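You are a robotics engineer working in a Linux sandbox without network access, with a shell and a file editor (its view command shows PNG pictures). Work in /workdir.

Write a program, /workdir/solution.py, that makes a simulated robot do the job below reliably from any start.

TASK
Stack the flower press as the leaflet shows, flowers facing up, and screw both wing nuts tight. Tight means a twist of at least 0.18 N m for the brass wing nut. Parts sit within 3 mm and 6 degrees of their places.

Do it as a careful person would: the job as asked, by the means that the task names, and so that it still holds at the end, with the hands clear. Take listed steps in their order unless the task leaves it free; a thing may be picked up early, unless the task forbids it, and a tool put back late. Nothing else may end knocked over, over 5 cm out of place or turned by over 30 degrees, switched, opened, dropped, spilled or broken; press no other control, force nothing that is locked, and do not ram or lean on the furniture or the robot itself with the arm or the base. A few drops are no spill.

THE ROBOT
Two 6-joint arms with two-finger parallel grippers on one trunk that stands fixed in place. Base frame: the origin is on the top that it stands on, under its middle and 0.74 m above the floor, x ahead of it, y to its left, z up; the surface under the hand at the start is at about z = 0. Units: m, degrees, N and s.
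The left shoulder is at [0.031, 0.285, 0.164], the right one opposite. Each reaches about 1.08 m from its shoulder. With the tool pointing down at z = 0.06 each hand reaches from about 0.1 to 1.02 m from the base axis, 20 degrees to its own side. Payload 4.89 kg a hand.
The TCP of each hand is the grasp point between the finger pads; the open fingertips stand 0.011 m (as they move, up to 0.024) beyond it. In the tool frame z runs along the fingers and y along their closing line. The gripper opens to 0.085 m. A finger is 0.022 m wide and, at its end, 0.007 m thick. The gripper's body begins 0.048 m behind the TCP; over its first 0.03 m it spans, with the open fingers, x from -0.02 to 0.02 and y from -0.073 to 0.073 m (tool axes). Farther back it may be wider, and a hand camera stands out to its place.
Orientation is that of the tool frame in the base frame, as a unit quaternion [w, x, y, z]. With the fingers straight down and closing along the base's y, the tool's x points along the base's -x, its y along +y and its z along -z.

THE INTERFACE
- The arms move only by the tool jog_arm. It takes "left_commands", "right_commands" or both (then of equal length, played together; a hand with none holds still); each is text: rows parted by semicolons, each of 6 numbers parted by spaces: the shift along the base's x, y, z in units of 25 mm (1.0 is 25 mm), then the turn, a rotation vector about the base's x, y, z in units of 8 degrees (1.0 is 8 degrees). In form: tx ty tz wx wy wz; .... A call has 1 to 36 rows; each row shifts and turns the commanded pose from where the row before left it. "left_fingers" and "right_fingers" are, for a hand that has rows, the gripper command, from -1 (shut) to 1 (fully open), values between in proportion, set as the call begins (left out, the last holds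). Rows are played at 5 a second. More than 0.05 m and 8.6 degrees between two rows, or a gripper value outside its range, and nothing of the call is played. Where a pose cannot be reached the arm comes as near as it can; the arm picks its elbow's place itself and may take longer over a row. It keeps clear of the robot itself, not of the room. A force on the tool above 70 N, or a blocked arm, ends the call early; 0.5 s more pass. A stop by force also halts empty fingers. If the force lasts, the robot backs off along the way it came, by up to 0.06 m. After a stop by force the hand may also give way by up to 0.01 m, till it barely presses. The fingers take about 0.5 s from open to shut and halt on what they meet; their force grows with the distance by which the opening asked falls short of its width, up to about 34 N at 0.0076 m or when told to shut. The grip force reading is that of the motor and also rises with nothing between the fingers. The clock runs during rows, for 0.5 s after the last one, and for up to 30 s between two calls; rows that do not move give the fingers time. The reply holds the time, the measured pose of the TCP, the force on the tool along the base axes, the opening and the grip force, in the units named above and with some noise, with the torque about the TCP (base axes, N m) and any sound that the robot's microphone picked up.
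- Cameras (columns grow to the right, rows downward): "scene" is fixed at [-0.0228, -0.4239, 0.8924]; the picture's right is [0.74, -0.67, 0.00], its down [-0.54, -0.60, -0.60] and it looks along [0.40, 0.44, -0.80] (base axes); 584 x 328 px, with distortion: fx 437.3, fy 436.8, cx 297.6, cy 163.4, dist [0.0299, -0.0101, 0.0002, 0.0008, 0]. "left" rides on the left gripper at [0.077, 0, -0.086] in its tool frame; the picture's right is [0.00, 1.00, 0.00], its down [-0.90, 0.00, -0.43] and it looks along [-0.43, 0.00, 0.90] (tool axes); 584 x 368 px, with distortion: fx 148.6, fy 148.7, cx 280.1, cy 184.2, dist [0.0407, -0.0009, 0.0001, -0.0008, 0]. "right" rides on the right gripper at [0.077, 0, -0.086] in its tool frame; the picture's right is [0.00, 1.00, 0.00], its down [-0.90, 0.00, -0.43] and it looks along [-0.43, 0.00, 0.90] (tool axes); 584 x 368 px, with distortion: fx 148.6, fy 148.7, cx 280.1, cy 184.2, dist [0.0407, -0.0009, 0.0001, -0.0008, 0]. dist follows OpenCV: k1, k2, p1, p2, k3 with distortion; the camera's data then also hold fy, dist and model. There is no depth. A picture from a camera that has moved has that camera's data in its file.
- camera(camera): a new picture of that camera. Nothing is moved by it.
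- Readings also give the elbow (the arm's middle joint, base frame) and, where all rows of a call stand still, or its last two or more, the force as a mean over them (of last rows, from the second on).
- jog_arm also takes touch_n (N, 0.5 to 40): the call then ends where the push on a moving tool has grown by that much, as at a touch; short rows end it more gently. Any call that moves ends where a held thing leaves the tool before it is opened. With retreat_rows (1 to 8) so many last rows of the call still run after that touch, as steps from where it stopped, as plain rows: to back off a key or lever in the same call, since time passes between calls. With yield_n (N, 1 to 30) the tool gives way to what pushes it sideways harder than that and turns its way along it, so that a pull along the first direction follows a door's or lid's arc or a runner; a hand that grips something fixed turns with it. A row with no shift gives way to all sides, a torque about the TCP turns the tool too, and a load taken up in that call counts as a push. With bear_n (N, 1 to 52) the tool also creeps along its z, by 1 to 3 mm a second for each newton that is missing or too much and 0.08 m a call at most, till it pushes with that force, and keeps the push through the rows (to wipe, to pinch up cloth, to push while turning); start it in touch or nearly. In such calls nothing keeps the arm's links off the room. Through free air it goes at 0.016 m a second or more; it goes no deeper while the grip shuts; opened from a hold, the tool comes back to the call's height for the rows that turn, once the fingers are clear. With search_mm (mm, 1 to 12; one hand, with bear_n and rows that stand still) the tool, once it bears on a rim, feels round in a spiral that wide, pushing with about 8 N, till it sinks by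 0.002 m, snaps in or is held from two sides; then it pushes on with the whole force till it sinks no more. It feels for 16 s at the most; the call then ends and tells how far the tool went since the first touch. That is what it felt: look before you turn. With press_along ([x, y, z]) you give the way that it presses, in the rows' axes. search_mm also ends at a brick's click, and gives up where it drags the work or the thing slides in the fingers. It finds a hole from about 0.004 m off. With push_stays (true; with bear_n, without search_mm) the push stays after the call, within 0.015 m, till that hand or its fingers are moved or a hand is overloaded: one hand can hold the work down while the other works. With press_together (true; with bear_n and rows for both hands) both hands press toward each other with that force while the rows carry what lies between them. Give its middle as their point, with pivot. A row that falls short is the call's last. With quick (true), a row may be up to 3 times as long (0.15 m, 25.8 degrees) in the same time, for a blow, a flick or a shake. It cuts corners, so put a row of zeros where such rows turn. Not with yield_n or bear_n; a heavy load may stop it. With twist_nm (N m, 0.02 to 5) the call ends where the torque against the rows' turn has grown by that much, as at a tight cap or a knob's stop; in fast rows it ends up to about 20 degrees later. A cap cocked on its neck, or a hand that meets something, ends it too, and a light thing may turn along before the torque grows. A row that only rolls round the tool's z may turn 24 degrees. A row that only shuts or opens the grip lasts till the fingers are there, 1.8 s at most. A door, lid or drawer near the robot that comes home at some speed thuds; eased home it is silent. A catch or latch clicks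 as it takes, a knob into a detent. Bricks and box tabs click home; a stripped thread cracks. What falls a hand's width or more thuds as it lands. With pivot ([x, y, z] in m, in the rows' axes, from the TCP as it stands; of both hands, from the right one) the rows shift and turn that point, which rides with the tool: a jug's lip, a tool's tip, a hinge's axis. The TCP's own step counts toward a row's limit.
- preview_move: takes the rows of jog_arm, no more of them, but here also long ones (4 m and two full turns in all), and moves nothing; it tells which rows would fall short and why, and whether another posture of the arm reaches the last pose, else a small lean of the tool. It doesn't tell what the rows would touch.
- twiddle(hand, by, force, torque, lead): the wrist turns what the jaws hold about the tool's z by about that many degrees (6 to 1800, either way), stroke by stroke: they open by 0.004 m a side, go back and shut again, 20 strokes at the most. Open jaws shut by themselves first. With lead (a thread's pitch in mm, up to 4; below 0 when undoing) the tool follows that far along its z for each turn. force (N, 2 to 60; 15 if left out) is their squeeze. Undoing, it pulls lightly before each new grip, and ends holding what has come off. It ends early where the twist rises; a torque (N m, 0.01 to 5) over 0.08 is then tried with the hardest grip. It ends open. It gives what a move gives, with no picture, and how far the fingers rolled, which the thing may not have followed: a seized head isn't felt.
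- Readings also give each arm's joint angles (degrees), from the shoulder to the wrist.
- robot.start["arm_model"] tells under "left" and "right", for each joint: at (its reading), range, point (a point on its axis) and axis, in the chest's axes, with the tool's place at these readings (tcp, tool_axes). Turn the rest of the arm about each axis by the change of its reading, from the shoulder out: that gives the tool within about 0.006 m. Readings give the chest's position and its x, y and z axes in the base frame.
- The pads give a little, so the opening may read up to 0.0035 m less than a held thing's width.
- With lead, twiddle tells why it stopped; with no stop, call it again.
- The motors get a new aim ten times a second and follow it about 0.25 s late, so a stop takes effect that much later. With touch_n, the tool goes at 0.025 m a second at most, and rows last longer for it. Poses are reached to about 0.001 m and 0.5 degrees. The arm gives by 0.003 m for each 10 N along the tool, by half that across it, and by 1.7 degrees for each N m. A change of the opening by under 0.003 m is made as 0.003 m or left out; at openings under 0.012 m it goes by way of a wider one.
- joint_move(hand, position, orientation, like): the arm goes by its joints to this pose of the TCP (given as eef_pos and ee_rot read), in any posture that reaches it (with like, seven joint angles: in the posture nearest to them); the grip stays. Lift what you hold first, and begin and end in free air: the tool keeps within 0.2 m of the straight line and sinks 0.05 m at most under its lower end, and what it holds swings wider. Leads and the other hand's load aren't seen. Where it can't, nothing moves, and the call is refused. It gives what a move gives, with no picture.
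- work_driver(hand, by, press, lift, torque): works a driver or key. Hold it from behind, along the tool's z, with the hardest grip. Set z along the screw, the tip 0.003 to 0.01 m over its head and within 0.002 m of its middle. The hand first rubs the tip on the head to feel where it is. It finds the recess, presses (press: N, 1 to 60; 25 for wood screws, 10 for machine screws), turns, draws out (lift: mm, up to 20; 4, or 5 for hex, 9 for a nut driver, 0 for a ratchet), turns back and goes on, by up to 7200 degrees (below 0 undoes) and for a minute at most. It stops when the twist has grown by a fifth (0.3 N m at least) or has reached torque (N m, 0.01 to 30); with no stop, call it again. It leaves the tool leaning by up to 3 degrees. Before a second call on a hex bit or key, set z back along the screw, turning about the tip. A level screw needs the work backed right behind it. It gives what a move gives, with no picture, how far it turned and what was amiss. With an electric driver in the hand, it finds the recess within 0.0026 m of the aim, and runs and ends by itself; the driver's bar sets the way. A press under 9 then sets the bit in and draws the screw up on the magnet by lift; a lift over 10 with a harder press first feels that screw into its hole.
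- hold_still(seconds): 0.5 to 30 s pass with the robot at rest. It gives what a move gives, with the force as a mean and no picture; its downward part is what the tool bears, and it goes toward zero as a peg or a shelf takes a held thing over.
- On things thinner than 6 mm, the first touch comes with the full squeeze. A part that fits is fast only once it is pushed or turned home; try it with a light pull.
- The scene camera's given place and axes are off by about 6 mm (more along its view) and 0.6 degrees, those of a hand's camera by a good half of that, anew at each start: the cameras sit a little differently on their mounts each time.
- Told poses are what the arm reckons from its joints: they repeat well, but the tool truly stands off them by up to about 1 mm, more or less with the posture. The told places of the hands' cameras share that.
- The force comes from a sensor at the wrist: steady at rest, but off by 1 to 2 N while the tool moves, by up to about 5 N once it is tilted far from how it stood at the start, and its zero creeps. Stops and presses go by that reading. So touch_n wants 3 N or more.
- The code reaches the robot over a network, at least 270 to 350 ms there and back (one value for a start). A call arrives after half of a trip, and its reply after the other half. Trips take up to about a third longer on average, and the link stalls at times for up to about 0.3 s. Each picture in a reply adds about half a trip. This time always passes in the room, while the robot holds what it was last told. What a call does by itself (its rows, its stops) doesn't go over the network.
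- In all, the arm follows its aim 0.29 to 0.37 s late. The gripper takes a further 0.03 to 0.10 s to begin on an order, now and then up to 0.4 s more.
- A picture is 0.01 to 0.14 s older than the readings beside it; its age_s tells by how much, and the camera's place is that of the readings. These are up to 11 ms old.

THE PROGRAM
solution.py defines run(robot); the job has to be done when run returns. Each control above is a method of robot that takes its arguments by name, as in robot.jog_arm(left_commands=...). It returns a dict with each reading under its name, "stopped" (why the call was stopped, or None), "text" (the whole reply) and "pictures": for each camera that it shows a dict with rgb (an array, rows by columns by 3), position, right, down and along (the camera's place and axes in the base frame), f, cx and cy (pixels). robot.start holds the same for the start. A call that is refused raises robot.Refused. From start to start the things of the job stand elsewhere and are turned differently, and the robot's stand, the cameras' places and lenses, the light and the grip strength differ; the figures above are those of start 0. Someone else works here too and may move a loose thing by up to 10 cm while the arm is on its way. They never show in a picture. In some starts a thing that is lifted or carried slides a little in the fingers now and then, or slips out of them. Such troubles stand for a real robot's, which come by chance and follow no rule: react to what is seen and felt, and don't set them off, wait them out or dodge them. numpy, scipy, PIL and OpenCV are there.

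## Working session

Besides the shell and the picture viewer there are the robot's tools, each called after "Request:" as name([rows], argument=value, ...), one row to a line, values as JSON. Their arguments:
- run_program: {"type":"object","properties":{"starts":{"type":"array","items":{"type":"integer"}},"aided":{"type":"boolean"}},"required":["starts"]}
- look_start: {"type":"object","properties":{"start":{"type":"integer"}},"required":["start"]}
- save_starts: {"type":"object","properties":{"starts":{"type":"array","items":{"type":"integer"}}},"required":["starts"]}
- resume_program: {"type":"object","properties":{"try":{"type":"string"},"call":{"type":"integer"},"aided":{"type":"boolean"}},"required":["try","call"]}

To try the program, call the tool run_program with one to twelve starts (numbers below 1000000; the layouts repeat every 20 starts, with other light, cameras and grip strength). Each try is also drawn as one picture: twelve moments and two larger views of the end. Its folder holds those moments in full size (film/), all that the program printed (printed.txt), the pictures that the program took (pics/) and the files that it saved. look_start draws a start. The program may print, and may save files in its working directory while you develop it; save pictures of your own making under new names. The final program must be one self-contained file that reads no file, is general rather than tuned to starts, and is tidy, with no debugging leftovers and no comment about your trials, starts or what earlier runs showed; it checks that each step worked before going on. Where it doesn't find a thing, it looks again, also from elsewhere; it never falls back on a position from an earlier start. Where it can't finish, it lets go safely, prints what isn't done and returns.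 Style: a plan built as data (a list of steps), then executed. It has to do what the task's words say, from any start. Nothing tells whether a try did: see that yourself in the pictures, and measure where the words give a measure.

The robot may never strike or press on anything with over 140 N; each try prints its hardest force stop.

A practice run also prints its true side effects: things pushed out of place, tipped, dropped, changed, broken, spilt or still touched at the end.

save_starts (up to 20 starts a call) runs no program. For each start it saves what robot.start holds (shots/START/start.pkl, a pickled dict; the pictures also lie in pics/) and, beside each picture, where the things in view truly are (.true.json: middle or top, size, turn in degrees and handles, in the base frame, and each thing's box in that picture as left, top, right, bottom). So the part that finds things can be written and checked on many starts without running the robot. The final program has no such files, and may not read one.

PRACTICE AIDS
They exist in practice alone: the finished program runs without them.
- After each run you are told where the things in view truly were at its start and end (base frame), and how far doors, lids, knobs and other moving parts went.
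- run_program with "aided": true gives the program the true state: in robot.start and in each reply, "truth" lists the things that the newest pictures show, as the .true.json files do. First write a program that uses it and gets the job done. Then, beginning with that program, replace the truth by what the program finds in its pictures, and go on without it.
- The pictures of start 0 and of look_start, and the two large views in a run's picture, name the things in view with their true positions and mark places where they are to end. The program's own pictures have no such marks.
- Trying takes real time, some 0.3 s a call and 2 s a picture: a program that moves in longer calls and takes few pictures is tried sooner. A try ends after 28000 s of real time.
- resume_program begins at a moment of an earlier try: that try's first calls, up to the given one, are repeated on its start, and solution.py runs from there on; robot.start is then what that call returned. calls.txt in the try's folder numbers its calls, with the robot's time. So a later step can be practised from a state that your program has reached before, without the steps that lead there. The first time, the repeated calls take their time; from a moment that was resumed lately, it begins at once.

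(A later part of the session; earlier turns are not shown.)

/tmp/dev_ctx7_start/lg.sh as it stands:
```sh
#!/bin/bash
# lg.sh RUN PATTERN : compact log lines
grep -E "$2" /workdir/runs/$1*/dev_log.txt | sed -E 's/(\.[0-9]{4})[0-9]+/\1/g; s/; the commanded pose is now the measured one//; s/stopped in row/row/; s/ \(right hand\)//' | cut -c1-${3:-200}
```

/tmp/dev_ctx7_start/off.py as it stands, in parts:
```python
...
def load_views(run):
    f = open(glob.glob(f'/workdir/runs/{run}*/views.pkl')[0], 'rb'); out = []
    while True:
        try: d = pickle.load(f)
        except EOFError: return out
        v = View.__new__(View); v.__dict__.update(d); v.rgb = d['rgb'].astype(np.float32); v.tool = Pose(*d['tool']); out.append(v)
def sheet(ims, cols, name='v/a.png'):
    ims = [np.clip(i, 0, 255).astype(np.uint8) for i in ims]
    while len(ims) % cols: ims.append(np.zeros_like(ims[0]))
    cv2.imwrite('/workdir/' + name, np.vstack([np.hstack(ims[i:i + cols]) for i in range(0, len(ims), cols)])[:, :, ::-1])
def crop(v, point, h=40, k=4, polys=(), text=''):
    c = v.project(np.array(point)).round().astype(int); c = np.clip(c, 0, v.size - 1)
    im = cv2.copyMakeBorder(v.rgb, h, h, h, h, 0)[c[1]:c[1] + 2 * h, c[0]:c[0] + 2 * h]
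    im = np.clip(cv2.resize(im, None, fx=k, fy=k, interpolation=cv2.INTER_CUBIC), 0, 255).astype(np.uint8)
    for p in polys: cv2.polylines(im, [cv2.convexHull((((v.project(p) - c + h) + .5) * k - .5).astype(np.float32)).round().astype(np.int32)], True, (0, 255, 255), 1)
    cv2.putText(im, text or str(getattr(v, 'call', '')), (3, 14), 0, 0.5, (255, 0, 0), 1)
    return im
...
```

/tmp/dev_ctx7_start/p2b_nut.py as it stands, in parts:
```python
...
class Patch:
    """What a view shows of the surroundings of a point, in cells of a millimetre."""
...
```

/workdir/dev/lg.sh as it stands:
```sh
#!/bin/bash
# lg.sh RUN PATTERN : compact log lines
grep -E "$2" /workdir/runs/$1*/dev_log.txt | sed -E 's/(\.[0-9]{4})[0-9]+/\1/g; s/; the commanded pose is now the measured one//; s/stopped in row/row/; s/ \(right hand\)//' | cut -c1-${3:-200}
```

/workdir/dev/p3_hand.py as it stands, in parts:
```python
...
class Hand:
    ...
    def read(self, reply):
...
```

```bash
cd /workdir; for s in 110; do echo "== $s"; dev/lg.sh 020_start$s 'DROP|brass|^#[0-9]+ nut|TROUBLE|grasp|took|set down|in hand|on bolt' 230 | tac | sed '/DROP/q' | tac | head -40; done;  for s in 111; do echo "== $s"; dev/lg.sh 020_start$s 'DROP|brass|^#[0-9]+ nut|TROUBLE|grasp|took|set down|in hand|on bolt' 230 | tac | sed '/DROP/q' | tac | head -70; done
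```

```text
== 110
#804 DROP nut 0.8982 (((0.314 -0.081 0.08) -18 0) ((0.382 -0.005 0.021) 165 180)) [0.3153 -0.0094 0.0270]
#804 TROUBLE screw the second wing nut tight test drop
#823 nut None 0 (((0.314 -0.081 0.08) -18 0) ((0.382 -0.005 0.021) 165 180))
#832 brass ([0.3140 -0.0860 0.0970] [0.3860 -0.0060 0.0180] [0.5740 -0.1840 0.0471] [0.5740 -0.0360 0.0475]) ([0.3860 -0.0060 0.0180])
#841 nut c [383.   -4.2  21.5] axis head -78 tilt 178.7 roll 0.6 span -15 low 12.2 0.7635 (((0.314 -0.081 0.08) -18 0) ((0.382 -0.005 0.021) 165 180))
#841 grasp 0.015 ([0.0000 -0.0000 0.0000] -14.74) [0.3830 -0.0041 0.0418] False
#855    took 0.015 0.0153 False [-0.3813 0.0749 -0.2112] [1.20 0.2000 -1.00]
#858 set down row 6: the force on the tool changed by as much as was asked; the commanded pose now lies on the row's line, as far along as the tool got [-0.5037 0.0689 -0.0743] 0.0153 [1.60 0.2000 -0.9000]
#870 nut c [429.3 121.1  22.5] axis head -155 tilt 178.6 roll 0.9 span 151 low 13.0 0.7972 (((0.314 -0.081 0.08) -18 0) ((0.429 0.121 0.021) -29 180))
#870 grasp 0.015 ([0.0000 -0.0000 0.0000] 150.7) [0.4294 0.1211 0.0419] False
#884    took 0.015 0.0153 False [0.3423 0.6592 -0.3363] [1.00 0.1000 -1.10]
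#887 set down row 6: the force on the tool changed by as much as was asked; the commanded pose now lies on the row's line, as far along as the tool got [0.4813 0.0437 -0.4760] 0.0153 [1.50 -0.2000 -0.7000]
#899 nut c [430.7 121.2  22. ] axis head -32 tilt 179.2 roll -0.5 span -165 low 12.7 0.7956 (((0.314 -0.081 0.08) -18 0) ((0.43 0.121 0.021) 15 180))
#899 grasp 0.015 ([0.0000 -0.0000 0.0000] -164.5) [0.4307 0.1213 0.0417] False
#913    took 0.015 0.0153 False [-0.9274 0.0127 0.3450] [1.20 0.0000 -0.5000]
#916 set down row 6: the force on the tool changed by as much as was asked; the commanded pose now lies on the row's line, as far along as the tool got [-0.2982 0.4306 -0.0867] 0.0153 [1.50 0.5000 -0.5000]
#928 nut c [430.2 121.3  22. ] axis head -139 tilt 178.7 roll -0.7 span -15 low 12.5 0.7949 (((0.314 -0.081 0.08) -18 0) ((0.43 0.121 0.021) 166 180))
#928 grasp 0.015 ([0.0000 -0.0000 0.0000] -14.62) [0.4303 0.1214 0.0418] False
#942    took 0.015 0.0153 False [-0.1401 0.2820 -0.1797] [1.30 0.4000 -1.00]
#945 set down row 6: the force on the tool changed by as much as was asked; the commanded pose now lies on the row's line, as far along as the tool got [-0.4165 0.4345 0.1281] 0.0153 [1.10 0.4000 -0.5000]
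#957 nut c [429.8 121.1  22.2] axis head -69 tilt 179.2 roll 0.3 span -0 low 12.9 0.7862 (((0.314 -0.081 0.08) -18 0) ((0.429 0.121 0.021) -180 180))
#957 grasp 0.015 ([0.0000 -0.0000 0.0000] -0.0367) [0.4298 0.1212 0.0417] False
#971    took 0.015 0.0153 False [-0.1998 0.1965 -0.3154] [0.9000 0.5000 -0.8000]
#974 set down row 6: the force on the tool changed by as much as was asked; the commanded pose now lies on the row's line, as far along as the tool got [-0.3013 0.0554 -0.1781] 0.0153 [1.10 0.4000 -0.9000]
#986 nut c [430.  120.9  22.1] axis head -62 tilt 177.7 roll 1.1 span -0 low 12.6 0.786 (((0.314 -0.081 0.08) -18 0) ((0.43 0.12 0.021) 1 180))
#986 grasp 0.015 ([-0.0698 0.0002 0.0000] -0.1363) [0.4300 0.1222 0.0419] False
#1000    took 0.015 0.0153 False [0.3706 0.2108 0.0267] [1.10 0.3000 -1.10]
#1003 set down row 6: the force on the tool changed by as much as was asked; the commanded pose now lies on the row's line, as far along as the tool got [-0.2590 0.1724 -0.0460] 0.0153 [1.10 0.9000 -0.4000]
#1006 TROUBLE screw the second wing nut tight the nut does not go onto its bolt
#1025 nut c [428.7 121.5  21.8] axis head -14 tilt 176.4 roll -0.0 span -105 low 12.5 0.812 (((0.314 -0.081 0.08) -18 0) ((0.428 0.121 0.021) -105 180))
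#1025 grasp 0.015 ([-0.0177 -0.0675 0.0000] -104.7) [0.4273 0.1219 0.0416] False
#1037    took 0.015 0.0153 False [-0.3221 0.1899 -0.2576] [0.8000 0.3000 -0.7000]
#1040 set down row 6: the force on the tool changed by as much as was asked; the commanded pose now lies on the row's line, as far along as the tool got [-0.1432 0.3306 -1.09] 0.0153 [0.9000 0.6000 0.6000]
#1052 nut c [428.8 121.4  21.2] axis head -41 tilt 178.3 roll 1.1 span -91 low 11.7 0.8099 (((0.314 -0.081 0.08) -18 0) ((0.428 0.121 0.021) 90 180))
#1052 grasp 0.015 ([0.0000 -0.0000 0.0000] -90.56) [0.4287 0.1214 0.0420] False
#1066    took 0.015 0.0153 False [0.8059 -0.0016 -0.3484] [0.1000 0.2000 -0.9000]
#1070 set down row 6: the force on the tool changed by as much as was asked; the commanded pose now lies on the row's line, as far along as the tool got [0.2415 0.0610 -0.2624] 0.0153 [1.20 0.8000 -0.1000]
#1082 nut c [429.8 121.2  21.8] axis head -57 tilt 178.9 roll 0.6 span -0 low 12.4 0.8138 (((0.314 -0.081 0.08) -18 0) ((0.43 0.121 0.021) 0 180))
#1082 grasp 0.015 ([0.0000 -0.0000 0.0000] -0.1058) [0.4298 0.1213 0.0418] False
#1096    took 0.015 0.0153 False [0.0666 0.0878 -0.2150] [1.20 0.4000 -0.9000]
== 111
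#360 DROP nut 0.3511 (((0.456 0.003 0.018) -92 90) ((0.337 -0.006 0.021) -157 180)) [0.2652 0.0902 0.0270]
#360 TROUBLE screw the first wing nut tight test drop
#379 nut None 0 (((0.456 0.003 0.018) -92 90) ((0.337 -0.006 0.021) -157 180))
#388 brass ([0.3380 -0.0060 0.0180] [0.4580 0.0020 0.0180] [0.5240 -0.0840 0.0480] [0.5240 0.0630 0.0478] [0.5380 -0.4240 0.0759] [0.5500 -0.3780 0.0994]) ([0.3380 -0.0060 0.0180] [0.4580 0.0020 0.0180])
#397 nut c [337.1  -5.5  21.6] axis head -163 tilt 178.2 roll 1.8 span -157 low 11.9 0.7598 (((0.456 0.003 0.018) -92 90) ((0.337 -0.006 0.021) -157 180))
#397 grasp 0.015 ([0.0000 -0.0000 0.0000] -157.4) [0.3371 -0.0055 0.0420] False
#406    took 0.015 0.0151 False [-0.1197 -0.2947 0.0464] [0.1000 0.1000 0.6000]
#409 set down row 6: the force on the tool changed by as much as was asked; the commanded pose now lies on the row's line, as far along as the tool got [0.7580 0.2785 -0.1025] 0.0151 [0.0000 0.1000 1.20]
#421 nut c [380.8 -39.5  21.1] axis head -135 tilt 178.2 roll -1.1 span -8 low 11.5 0.766 (((0.456 0.003 0.018) -92 90) ((0.381 -0.04 0.021) 173 180))
#421 grasp 0.015 ([0.0000 -0.0000 0.0000] -8.013) [0.3808 -0.0393 0.0419] False
#435    took 0.015 0.0151 False [-0.4880 0.0124 0.1403] [-0.3000 -0.2000 0.5000]
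#438 set down row 6: the force on the tool changed by as much as was asked; the commanded pose now lies on the row's line, as far along as the tool got [0.0250 0.1219 -0.2583] 0.0151 [-0.4000 0.2000 0.8000]
#450 nut c [380.  -39.4  21.2] axis head -174 tilt 179.2 roll 0.8 span -171 low 11.8 0.7768 (((0.456 0.003 0.018) -92 90) ((0.38 -0.04 0.021) -173 180))
#450 grasp 0.015 ([0.0000 -0.0000 0.0000] -171.4) [0.3800 -0.0394 0.0418] False
#464    took 0.015 0.0151 False [0.1329 -0.3688 -0.9091] [0.0000 0.1000 0.7000]
#467 set down row 6: the force on the tool changed by as much as was asked; the commanded pose now lies on the row's line, as far along as the tool got [-0.4416 -0.0550 -0.2030] 0.0151 [-0.3000 0.3000 1.30]
#479 nut c [379.7 -39.6  21.4] axis head -141 tilt 177.2 roll -1.9 span -8 low 11.6 0.7685 (((0.456 0.003 0.018) -92 90) ((0.379 -0.04 0.021) 172 180))
#479 grasp 0.015 ([-0.0691 0.0099 0.0000] -8.156) [0.3800 -0.0383 0.0422] False
#490    took 0.015 0.0151 False [0.5355 -0.3795 -0.0209] [0.4000 -0.1000 0.9000]
#493 set down row 6: the force on the tool changed by as much as was asked; the commanded pose now lies on the row's line, as far along as the tool got [0.4776 0.2682 -0.2028] 0.0151 [-0.4000 -0.1000 1.20]
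#505 nut c [380.2 -39.8  21.8] axis head -12 tilt 179.0 roll 0.6 span -67 low 12.4 0.7829 (((0.456 0.003 0.018) -92 90) ((0.38 -0.04 0.021) 113 180))
#505 grasp 0.015 ([0.0000 -0.0000 0.0000] -66.78) [0.3801 -0.0398 0.0418] False
#515    took 0.015 0.0151 False [-0.0643 0.0835 -0.1283] [0.3000 -0.1000 0.9000]
#518 set down row 6: the force on the tool changed by as much as was asked; the commanded pose now lies on the row's line, as far along as the tool got [0.1456 0.2582 -0.0760] 0.0151 [-0.3000 -0.7000 1.10]
#530 nut c [380.1 -39.6  21.7] axis head -140 tilt 178.7 roll -0.9 span -8 low 12.3 0.7767 (((0.456 0.003 0.018) -92 90) ((0.38 -0.04 0.021) -7 180))
#530 grasp 0.015 ([0.0000 -0.0000 0.0000] -7.906) [0.3802 -0.0396 0.0419] False
#544    took 0.015 0.0151 False [0.0929 0.1535 0.0521] [0.1000 0.0000 0.8000]
#547 set down row 6: the force on the tool changed by as much as was asked; the commanded pose now lies on the row's line, as far along as the tool got [-0.4578 0.1274 0.0171] 0.0151 [0.3000 -0.4000 1.30]
#550 TROUBLE screw the first wing nut tight the nut does not go onto its bolt
#569 nut c [379.6 -39.9  21.6] axis head 159 tilt 178.6 roll -1.4 span -23 low 12.0 0.7809 (((0.456 0.003 0.018) -92 90) ((0.379 -0.04 0.021) -22 180))
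#569 grasp 0.015 ([0.0000 -0.0000 0.0000] -23.06) [0.3796 -0.0399 0.0419] False
#576    took 0.015 0.0151 False [0.1137 0.1873 -0.0517] [-0.2000 0.6000 1.40]
#579 set down row 6: the force on the tool changed by as much as was asked; the commanded pose now lies on the row's line, as far along as the tool got [-0.5582 0.0927 -0.3987] 0.0148 [0.0000 -0.4000 1.60]
#591 nut c [379.7 -39.8  21.7] axis head 178 tilt 179.2 roll 0.7 span -159 low 12.3 0.7735 (((0.456 0.003 0.018) -92 90) ((0.38 -0.04 0.021) 20 180))
#591 grasp 0.015 ([0.0000 -0.0000 0.0000] -159) [0.3797 -0.0398 0.0418] False
#600    took 0.015 0.0151 False [-0.0858 -0.1420 -0.0245] [-0.3000 -0.4000 1.50]
#603 set down row 6: the force on the tool changed by as much as was asked; the commanded pose now lies on the row's line, as far along as the tool got [0.1703 -0.0796 0.1053] 0.0151 [0.2000 -0.1000 2.00]
#615 nut c [380.1 -40.1  21.2] axis head 169 tilt 178.3 roll -1.7 span 6 low 11.5 0.7669 (((0.456 0.003 0.018) -92 90) ((0.38 -0.04 0.021) 5 180))
#615 grasp 0.015 ([0.0000 -0.0000 0.0000] 5.984) [0.3801 -0.0402 0.0420] False
#629    took 0.015 0.0151 False [-0.0590 -0.2514 -0.7602] [-0.3000 -0.4000 1.00]
#632 set down row 6: the force on the tool changed by as much as was asked; the commanded pose now lies on the row's line, as far along as the tool got [-0.2160 0.2662 -0.8854] 0.0151 [0.1000 -0.1000 1.50]
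#644 nut c [379.9 -39.4  21.5] axis head 157 tilt 179.2 roll 0.7 span -175 low 12.1 0.7672 (((0.456 0.003 0.018) -92 90) ((0.38 -0.04 0.021) 5 180))
#644 grasp 0.015 ([0.0000 -0.0000 0.0000] -175.3) [0.3799 -0.0394 0.0418] False
#658    took 0.015 0.0151 False [0.0418 0.2982 -0.3205] [0.6000 0.2000 1.40]
#661 set down row 6: the force on the tool changed by as much as was asked; the commanded pose now lies on the row's line, as far along as the tool got [-0.3749 0.2360 0.3035] 0.0151 [0.4000 0.2000 1.90]
#673 nut c [379.5 -39.4  21.8] axis head -170 tilt 178.2 roll 1.8 span -159 low 12.1 0.7727 (((0.456 0.003 0.018) -92 90) ((0.379 -0.04 0.021) 21 180))
#673 grasp 0.015 ([0.0000 -0.0000 0.0000] -158.8) [0.3796 -0.0394 0.0421] False
#682    took 0.015 0.0151 False [0.7100 0.6531 -0.2323] [-0.1000 0.0000 1.40]
#685 set down row 6: the force on the tool changed by as much as was asked; the commanded pose now lies on the row's line, as far along as the tool got [0.1398 0.5013 -0.1897] 0.0151 [0.3000 -0.1000 1.30]
#697 nut c [380.2 -39.4  21.2] axis head 166 tilt 178.2 roll -1.7 span 6 low 11.5 0.7632 (((0.456 0.003 0.018) -92 90) ((0.38 -0.039 0.021) 6 180))
#697 grasp 0.015 ([0.0000 -0.0000 0.0000] 6.001) [0.3803 -0.0394 0.0421] False
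#711    took 0.015 0.0151 False [0.3606 0.3653 0.1611] [0.3000 0.2000 1.30]
#714 set down row 6: the force on the tool changed by as much as was asked; the commanded pose now lies on the row's line, as far along as the tool got [0.8979 -0.9339 -0.2861] 0.0151 [0.1000 0.1000 1.80]
#717 TROUBLE screw the first wing nut tight the nut does not go onto its bolt
#736 nut c [381.1 -40.7  21.1] axis head -98 tilt 178.9 roll 0.0 span -10 low 11.8 0.7645 (((0.456 0.003 0.018) -92 90) ((0.381 -0.041 0.021) -9 180))
#736 grasp 0.015 ([0.0000 -0.0000 0.0000] -9.672) [0.3811 -0.0406 0.0416] False
#739 TROUBLE screw the first wing nut tight the nut is no longer where it was
#758 nut None 0 (((0.456 0.003 0.018) -92 90) ((0.342 0.017 0.017) -32 120))
#767 brass ([0.3400 0.0160 0.0180] [0.4580 0.0020 0.0180] [0.5240 -0.0840 0.0480] [0.5240 0.0620 0.0478] [0.5420 -0.4140 0.0837]) ([0.3400 0.0160 0.0180] [0.4580 0.0020 0.0180])
#776 nut c [343.4  17.7  16.2] axis head 60 tilt 123.2 roll 2.0 span 149 low 9.1 0.8063 (((0.456 0.003 0.018) -92 90) ((0.342 0.017 0.017) -32 120))
#777 grasp 0.0346 ([-0.3579 0.2177 0.0000] -121.3) [0.3476 0.0250 0.0369] True
#786    took 0.0346 0.0343 True [-0.2744 0.7469 0.6723] [-0.8000 -1.90 10.40]
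#789 set down row 6: the force on the tool changed by as much as was asked; the commanded pose now lies on the row's line, as far along as the tool got [-0.1667 0.4234 -0.1221] 0.0343 [3.80 -2.30 0.8000]
#801 nut c [267.7 114.5  82.4] axis head -153 tilt 1.9 roll -1.5 span 169 low 72.7 0.7655 (((0.456 0.003 0.018) -92 90) ((0.267 0.115 0.08) 168 0))
#801 grasp 0.015 ([0.0000 -0.0000 0.0000] -10.64) [0.2678 0.1145 0.0980] False
#815    took 0.015 0.0151 False [-0.2514 -0.1008 0.2652] [0.2000 -0.2000 0.8000]
#817 in hand [-0.5472 -0.0805 0.0027] [-3.48 1.01 -1.78] 0.7718 0.0151 (((0.456 0.003 0.018) -92 90) ((0.267 0.114 0.08) 168 0))
#820 in hand [-0.2327 -0.0410 0.0010] [-2.42 6.00 -0.4803] 0.8047 0.0151 (((0.456 0.003 0.018) -92 90) ((0.266 0.019 0.098) 19 0))
#825 on bolt [0.2794 0.2856 -1.70] [0.0000 -0.3000 1.40]
#831 on bolt? 0 [-0.1396 0.9477 -2.84] 78.05 0.7652 (((0.456 0.003 0.018) -92 90) ((0.265 0.018 0.085) 79 0))
```

```bash
cd /workdir; sed -n 60,140p dev/p2b_nut.py; cat > /tmp/a.py <<'E'
exec(open('/workdir/dev/off.py').read())
ims=[]
for s,c,p in ((100,960,(0.302,0.118,0.025)),(104,1225,(0.3,0.021,0.021))):
    V=[v for v in load_views(f'020_start{s}') if v.call<=c][-3:]
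    ims+=[crop(v,p,48,4) for v in V]
    ims+=[cv2.resize(np.dstack([Patch(v,np.array(p)).brass*255]*3),(384,384),interpolation=0) for v in V]
sheet(ims,3)
E
python3 /tmp/a.py
```

```text
    def overlap(self, pose):
        """How much the nut's silhouette and the brass near it have in common, from 0 to 1."""
        drawn = np.zeros(self.brass.shape, np.uint8)
        for hull in self.hulls(pose):
            cv2.fillConvexPoly(drawn, np.int32(np.round(hull + self.HALF)), 1)
        drawn *= self.seen
        near = cv2.dilate(drawn, np.ones((11, 11)))
        common = np.sum(drawn * self.brass)
        return common / max(drawn.sum() + np.sum(near * self.brass) - common, 100)

    def misfit(self, pose, swell, blur):
        """The blurred silhouette, swollen by so many cells, less the brass that is seen."""
        distance = np.full(self.brass.shape, np.inf)
        for hull in self.hulls(pose):
            hull = hull.astype(float)
            sides = unit(np.roll(hull, -1, axis=0) - hull)
            normals = np.column_stack([sides[:, 1], -sides[:, 0]])
            outside = self.cells @ normals.T - np.sum(normals * hull, axis=1)
            distance = np.minimum(distance, outside.max(axis=-1))
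        return (0.5 - 0.5 * np.tanh((distance - swell) / blur) - self.brass)[self.seen]


def fit_nut(patches, pose, slack):
    """Fits the nut's silhouette to the patches. Slack is the expected error of each of the
    pose's six numbers. Returns the pose and its mean overlap with the brass that is seen."""
    slack = np.array([*slack, 0.3])
    middle = Pose(pose.to_world(NUT_MIDDLE), pose.R)

    def moved(state):
        return middle.nudged((state * slack)[:6]) @ Pose(-NUT_MIDDLE)

    def misfit(state, blur):
        parts = [patch.misfit(moved(state - 1), (state[6] - 1) * slack[6], blur) for patch in patches]
        return np.concatenate(parts + [0.5 * (state - 1)])

    state = np.ones(7)
    for blur in (2.5, 1.2):
        state = least_squares(misfit, state, args=(blur,), loss="soft_l1", f_scale=0.4,
                              diff_step=0.01, max_nfev=8).x
    pose = moved(state - 1)
    return pose, np.mean([patch.overlap(pose) for patch in patches])


def nut_orientations():
    """Orientations that cover every way a wing nut can lie, about 20 degrees apart."""
    for tilt in np.linspace(0, 180, 9):
        count = max(1, round(18 * math.sin(math.radians(tilt))))
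        for yaw in np.arange(count) * 360 / count:
            for spin in range(0, 180, 18):
                yield turn(Z, yaw) @ turn(X, tilt) @ turn(Z, spin)


NUT_ORIENTATIONS = list(nut_orientations())


def find_nut(views, guess):
    """The pose and the overlap of a nut near a point, from views in different directions."""
    for _ in range(2):
        patches = [Patch(view, guess) for view in views]
        rays = [(patch.eye, patch.blob_ray()) for patch in patches]
        rays = [(eye, np.eye(3) - np.outer(ray, ray)) for eye, ray in rays if ray is not None]
        if len(rays) < 2:
            return None, 0.0
        guess = np.linalg.solve(sum(across for _, across in rays) + 0.001 * np.eye(3),
                                sum(across @ eye for eye, across in rays) + 0.001 * guess)
    patches = [Patch(view, guess) for view in views]
    trials = [Pose(guess, orientation) @ Pose(-NUT_MIDDLE) for orientation in NUT_ORIENTATIONS]
    trials.sort(key=lambda pose: -sum(patch.overlap(pose) for patch in patches))
    starts = []
    for pose in trials[:40]:
        if len(starts) < 3 and all(nut_angle(pose, other) > 40 for other in starts):
            starts.append(pose)
    slack = (4 * MM, 4 * MM, 4 * MM, 0.3, 0.3, 0.3)
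    return max((fit_nut(patches, pose, slack) for pose in starts), key=lambda fit: fit[1])


def nut_angle(one, other):
    """The angle between two orientations of the nut, whose wings are alike."""
    return min(np.linalg.norm(to_rotvec(one.R.T @ other.R @ turn(Z, spin))) for spin in (0, 180))
```

View /workdir/v/a.png

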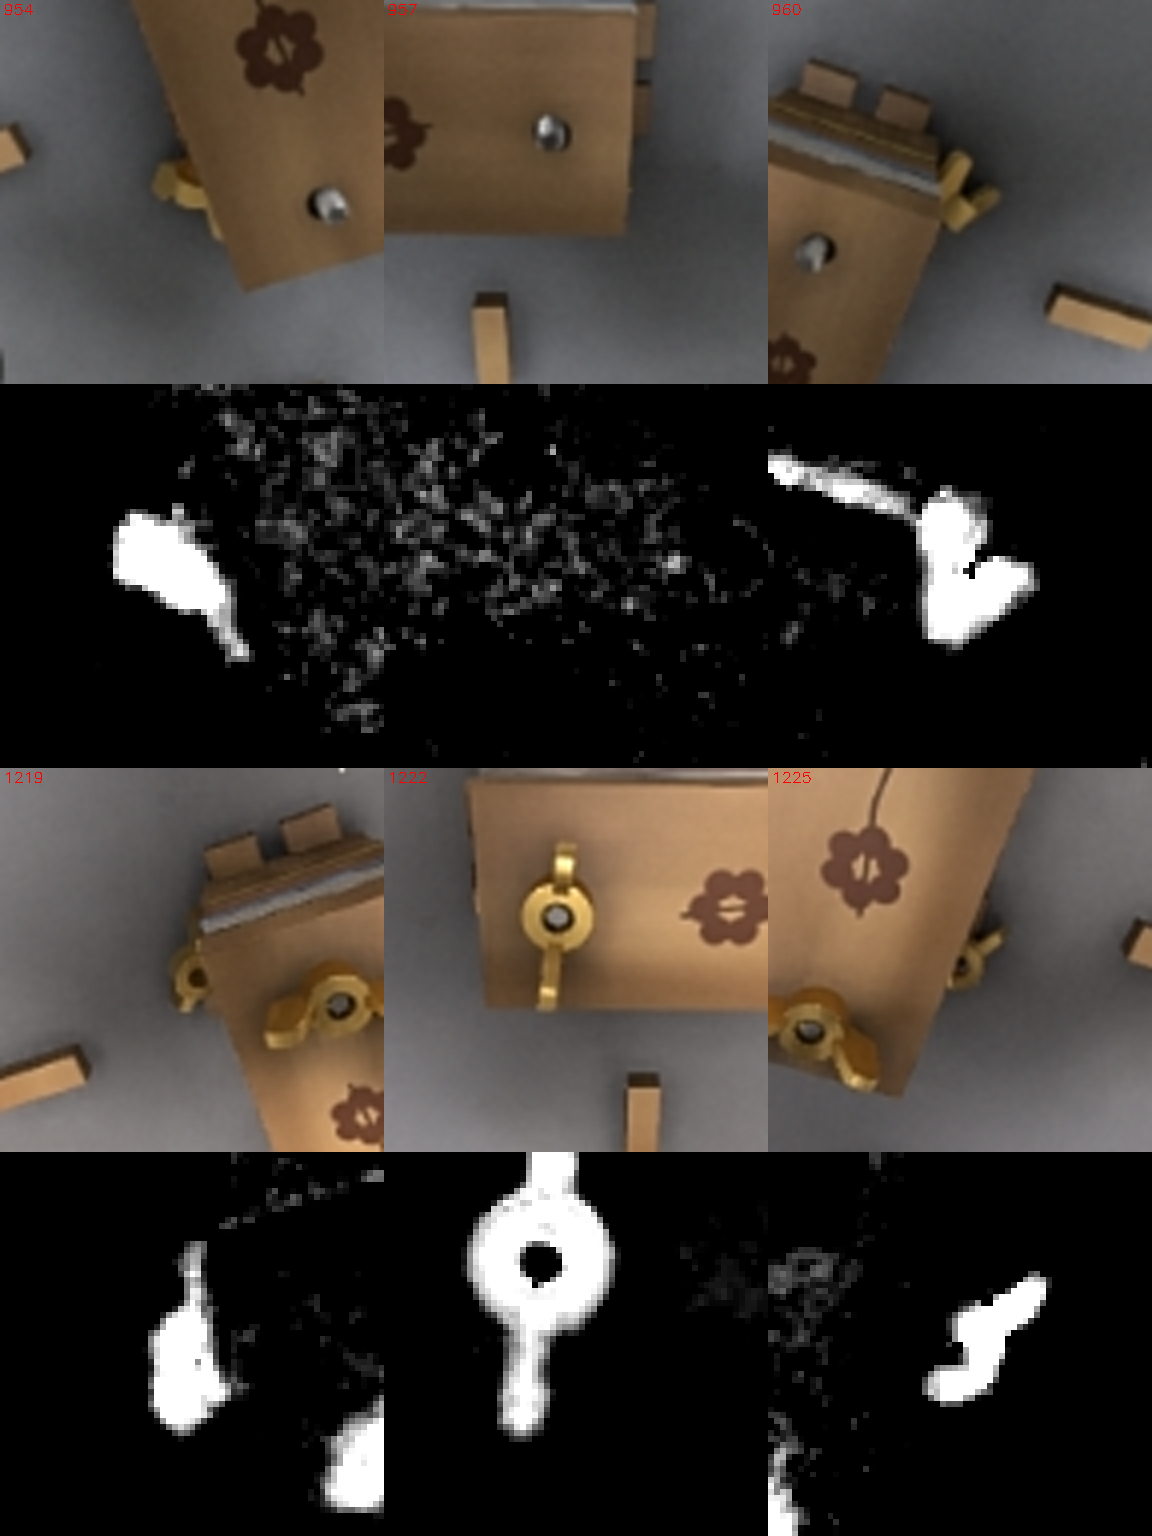

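```bash
cd /workdir && wc -l dev/p*.py dev/debug.py && cat dev/build.sh && ls runs | tail -30
```

```text
  143 dev/p1_geom.py
  337 dev/p2_vision.py
  119 dev/p2a_search.py
  138 dev/p2b_nut.py
  156 dev/p3_hand.py
  235 dev/p3b_bench.py
  666 dev/p4_task.py
   51 dev/p5_run.py
   76 dev/debug.py
 1921 total
#!/bin/bash
# build.sh X : dev build with debug + dev/X.py as the run()
cd /workdir; cat dev/p[0-9]*.py dev/debug.py dev/$1.py > solution.py; python3 -m py_compile solution.py
016_start65
016_start66
016_start68
016_start72
017_start61
018_start61
019_start80
019_start81
019_start82
019_start83
019_start84
019_start85
019_start86
019_start87
019_start89
019_start90
019_start91
019_start92
020_start100
020_start101
020_start102
020_start103
020_start104
020_start105
020_start106
020_start107
020_start108
020_start109
020_start110
020_start111
```

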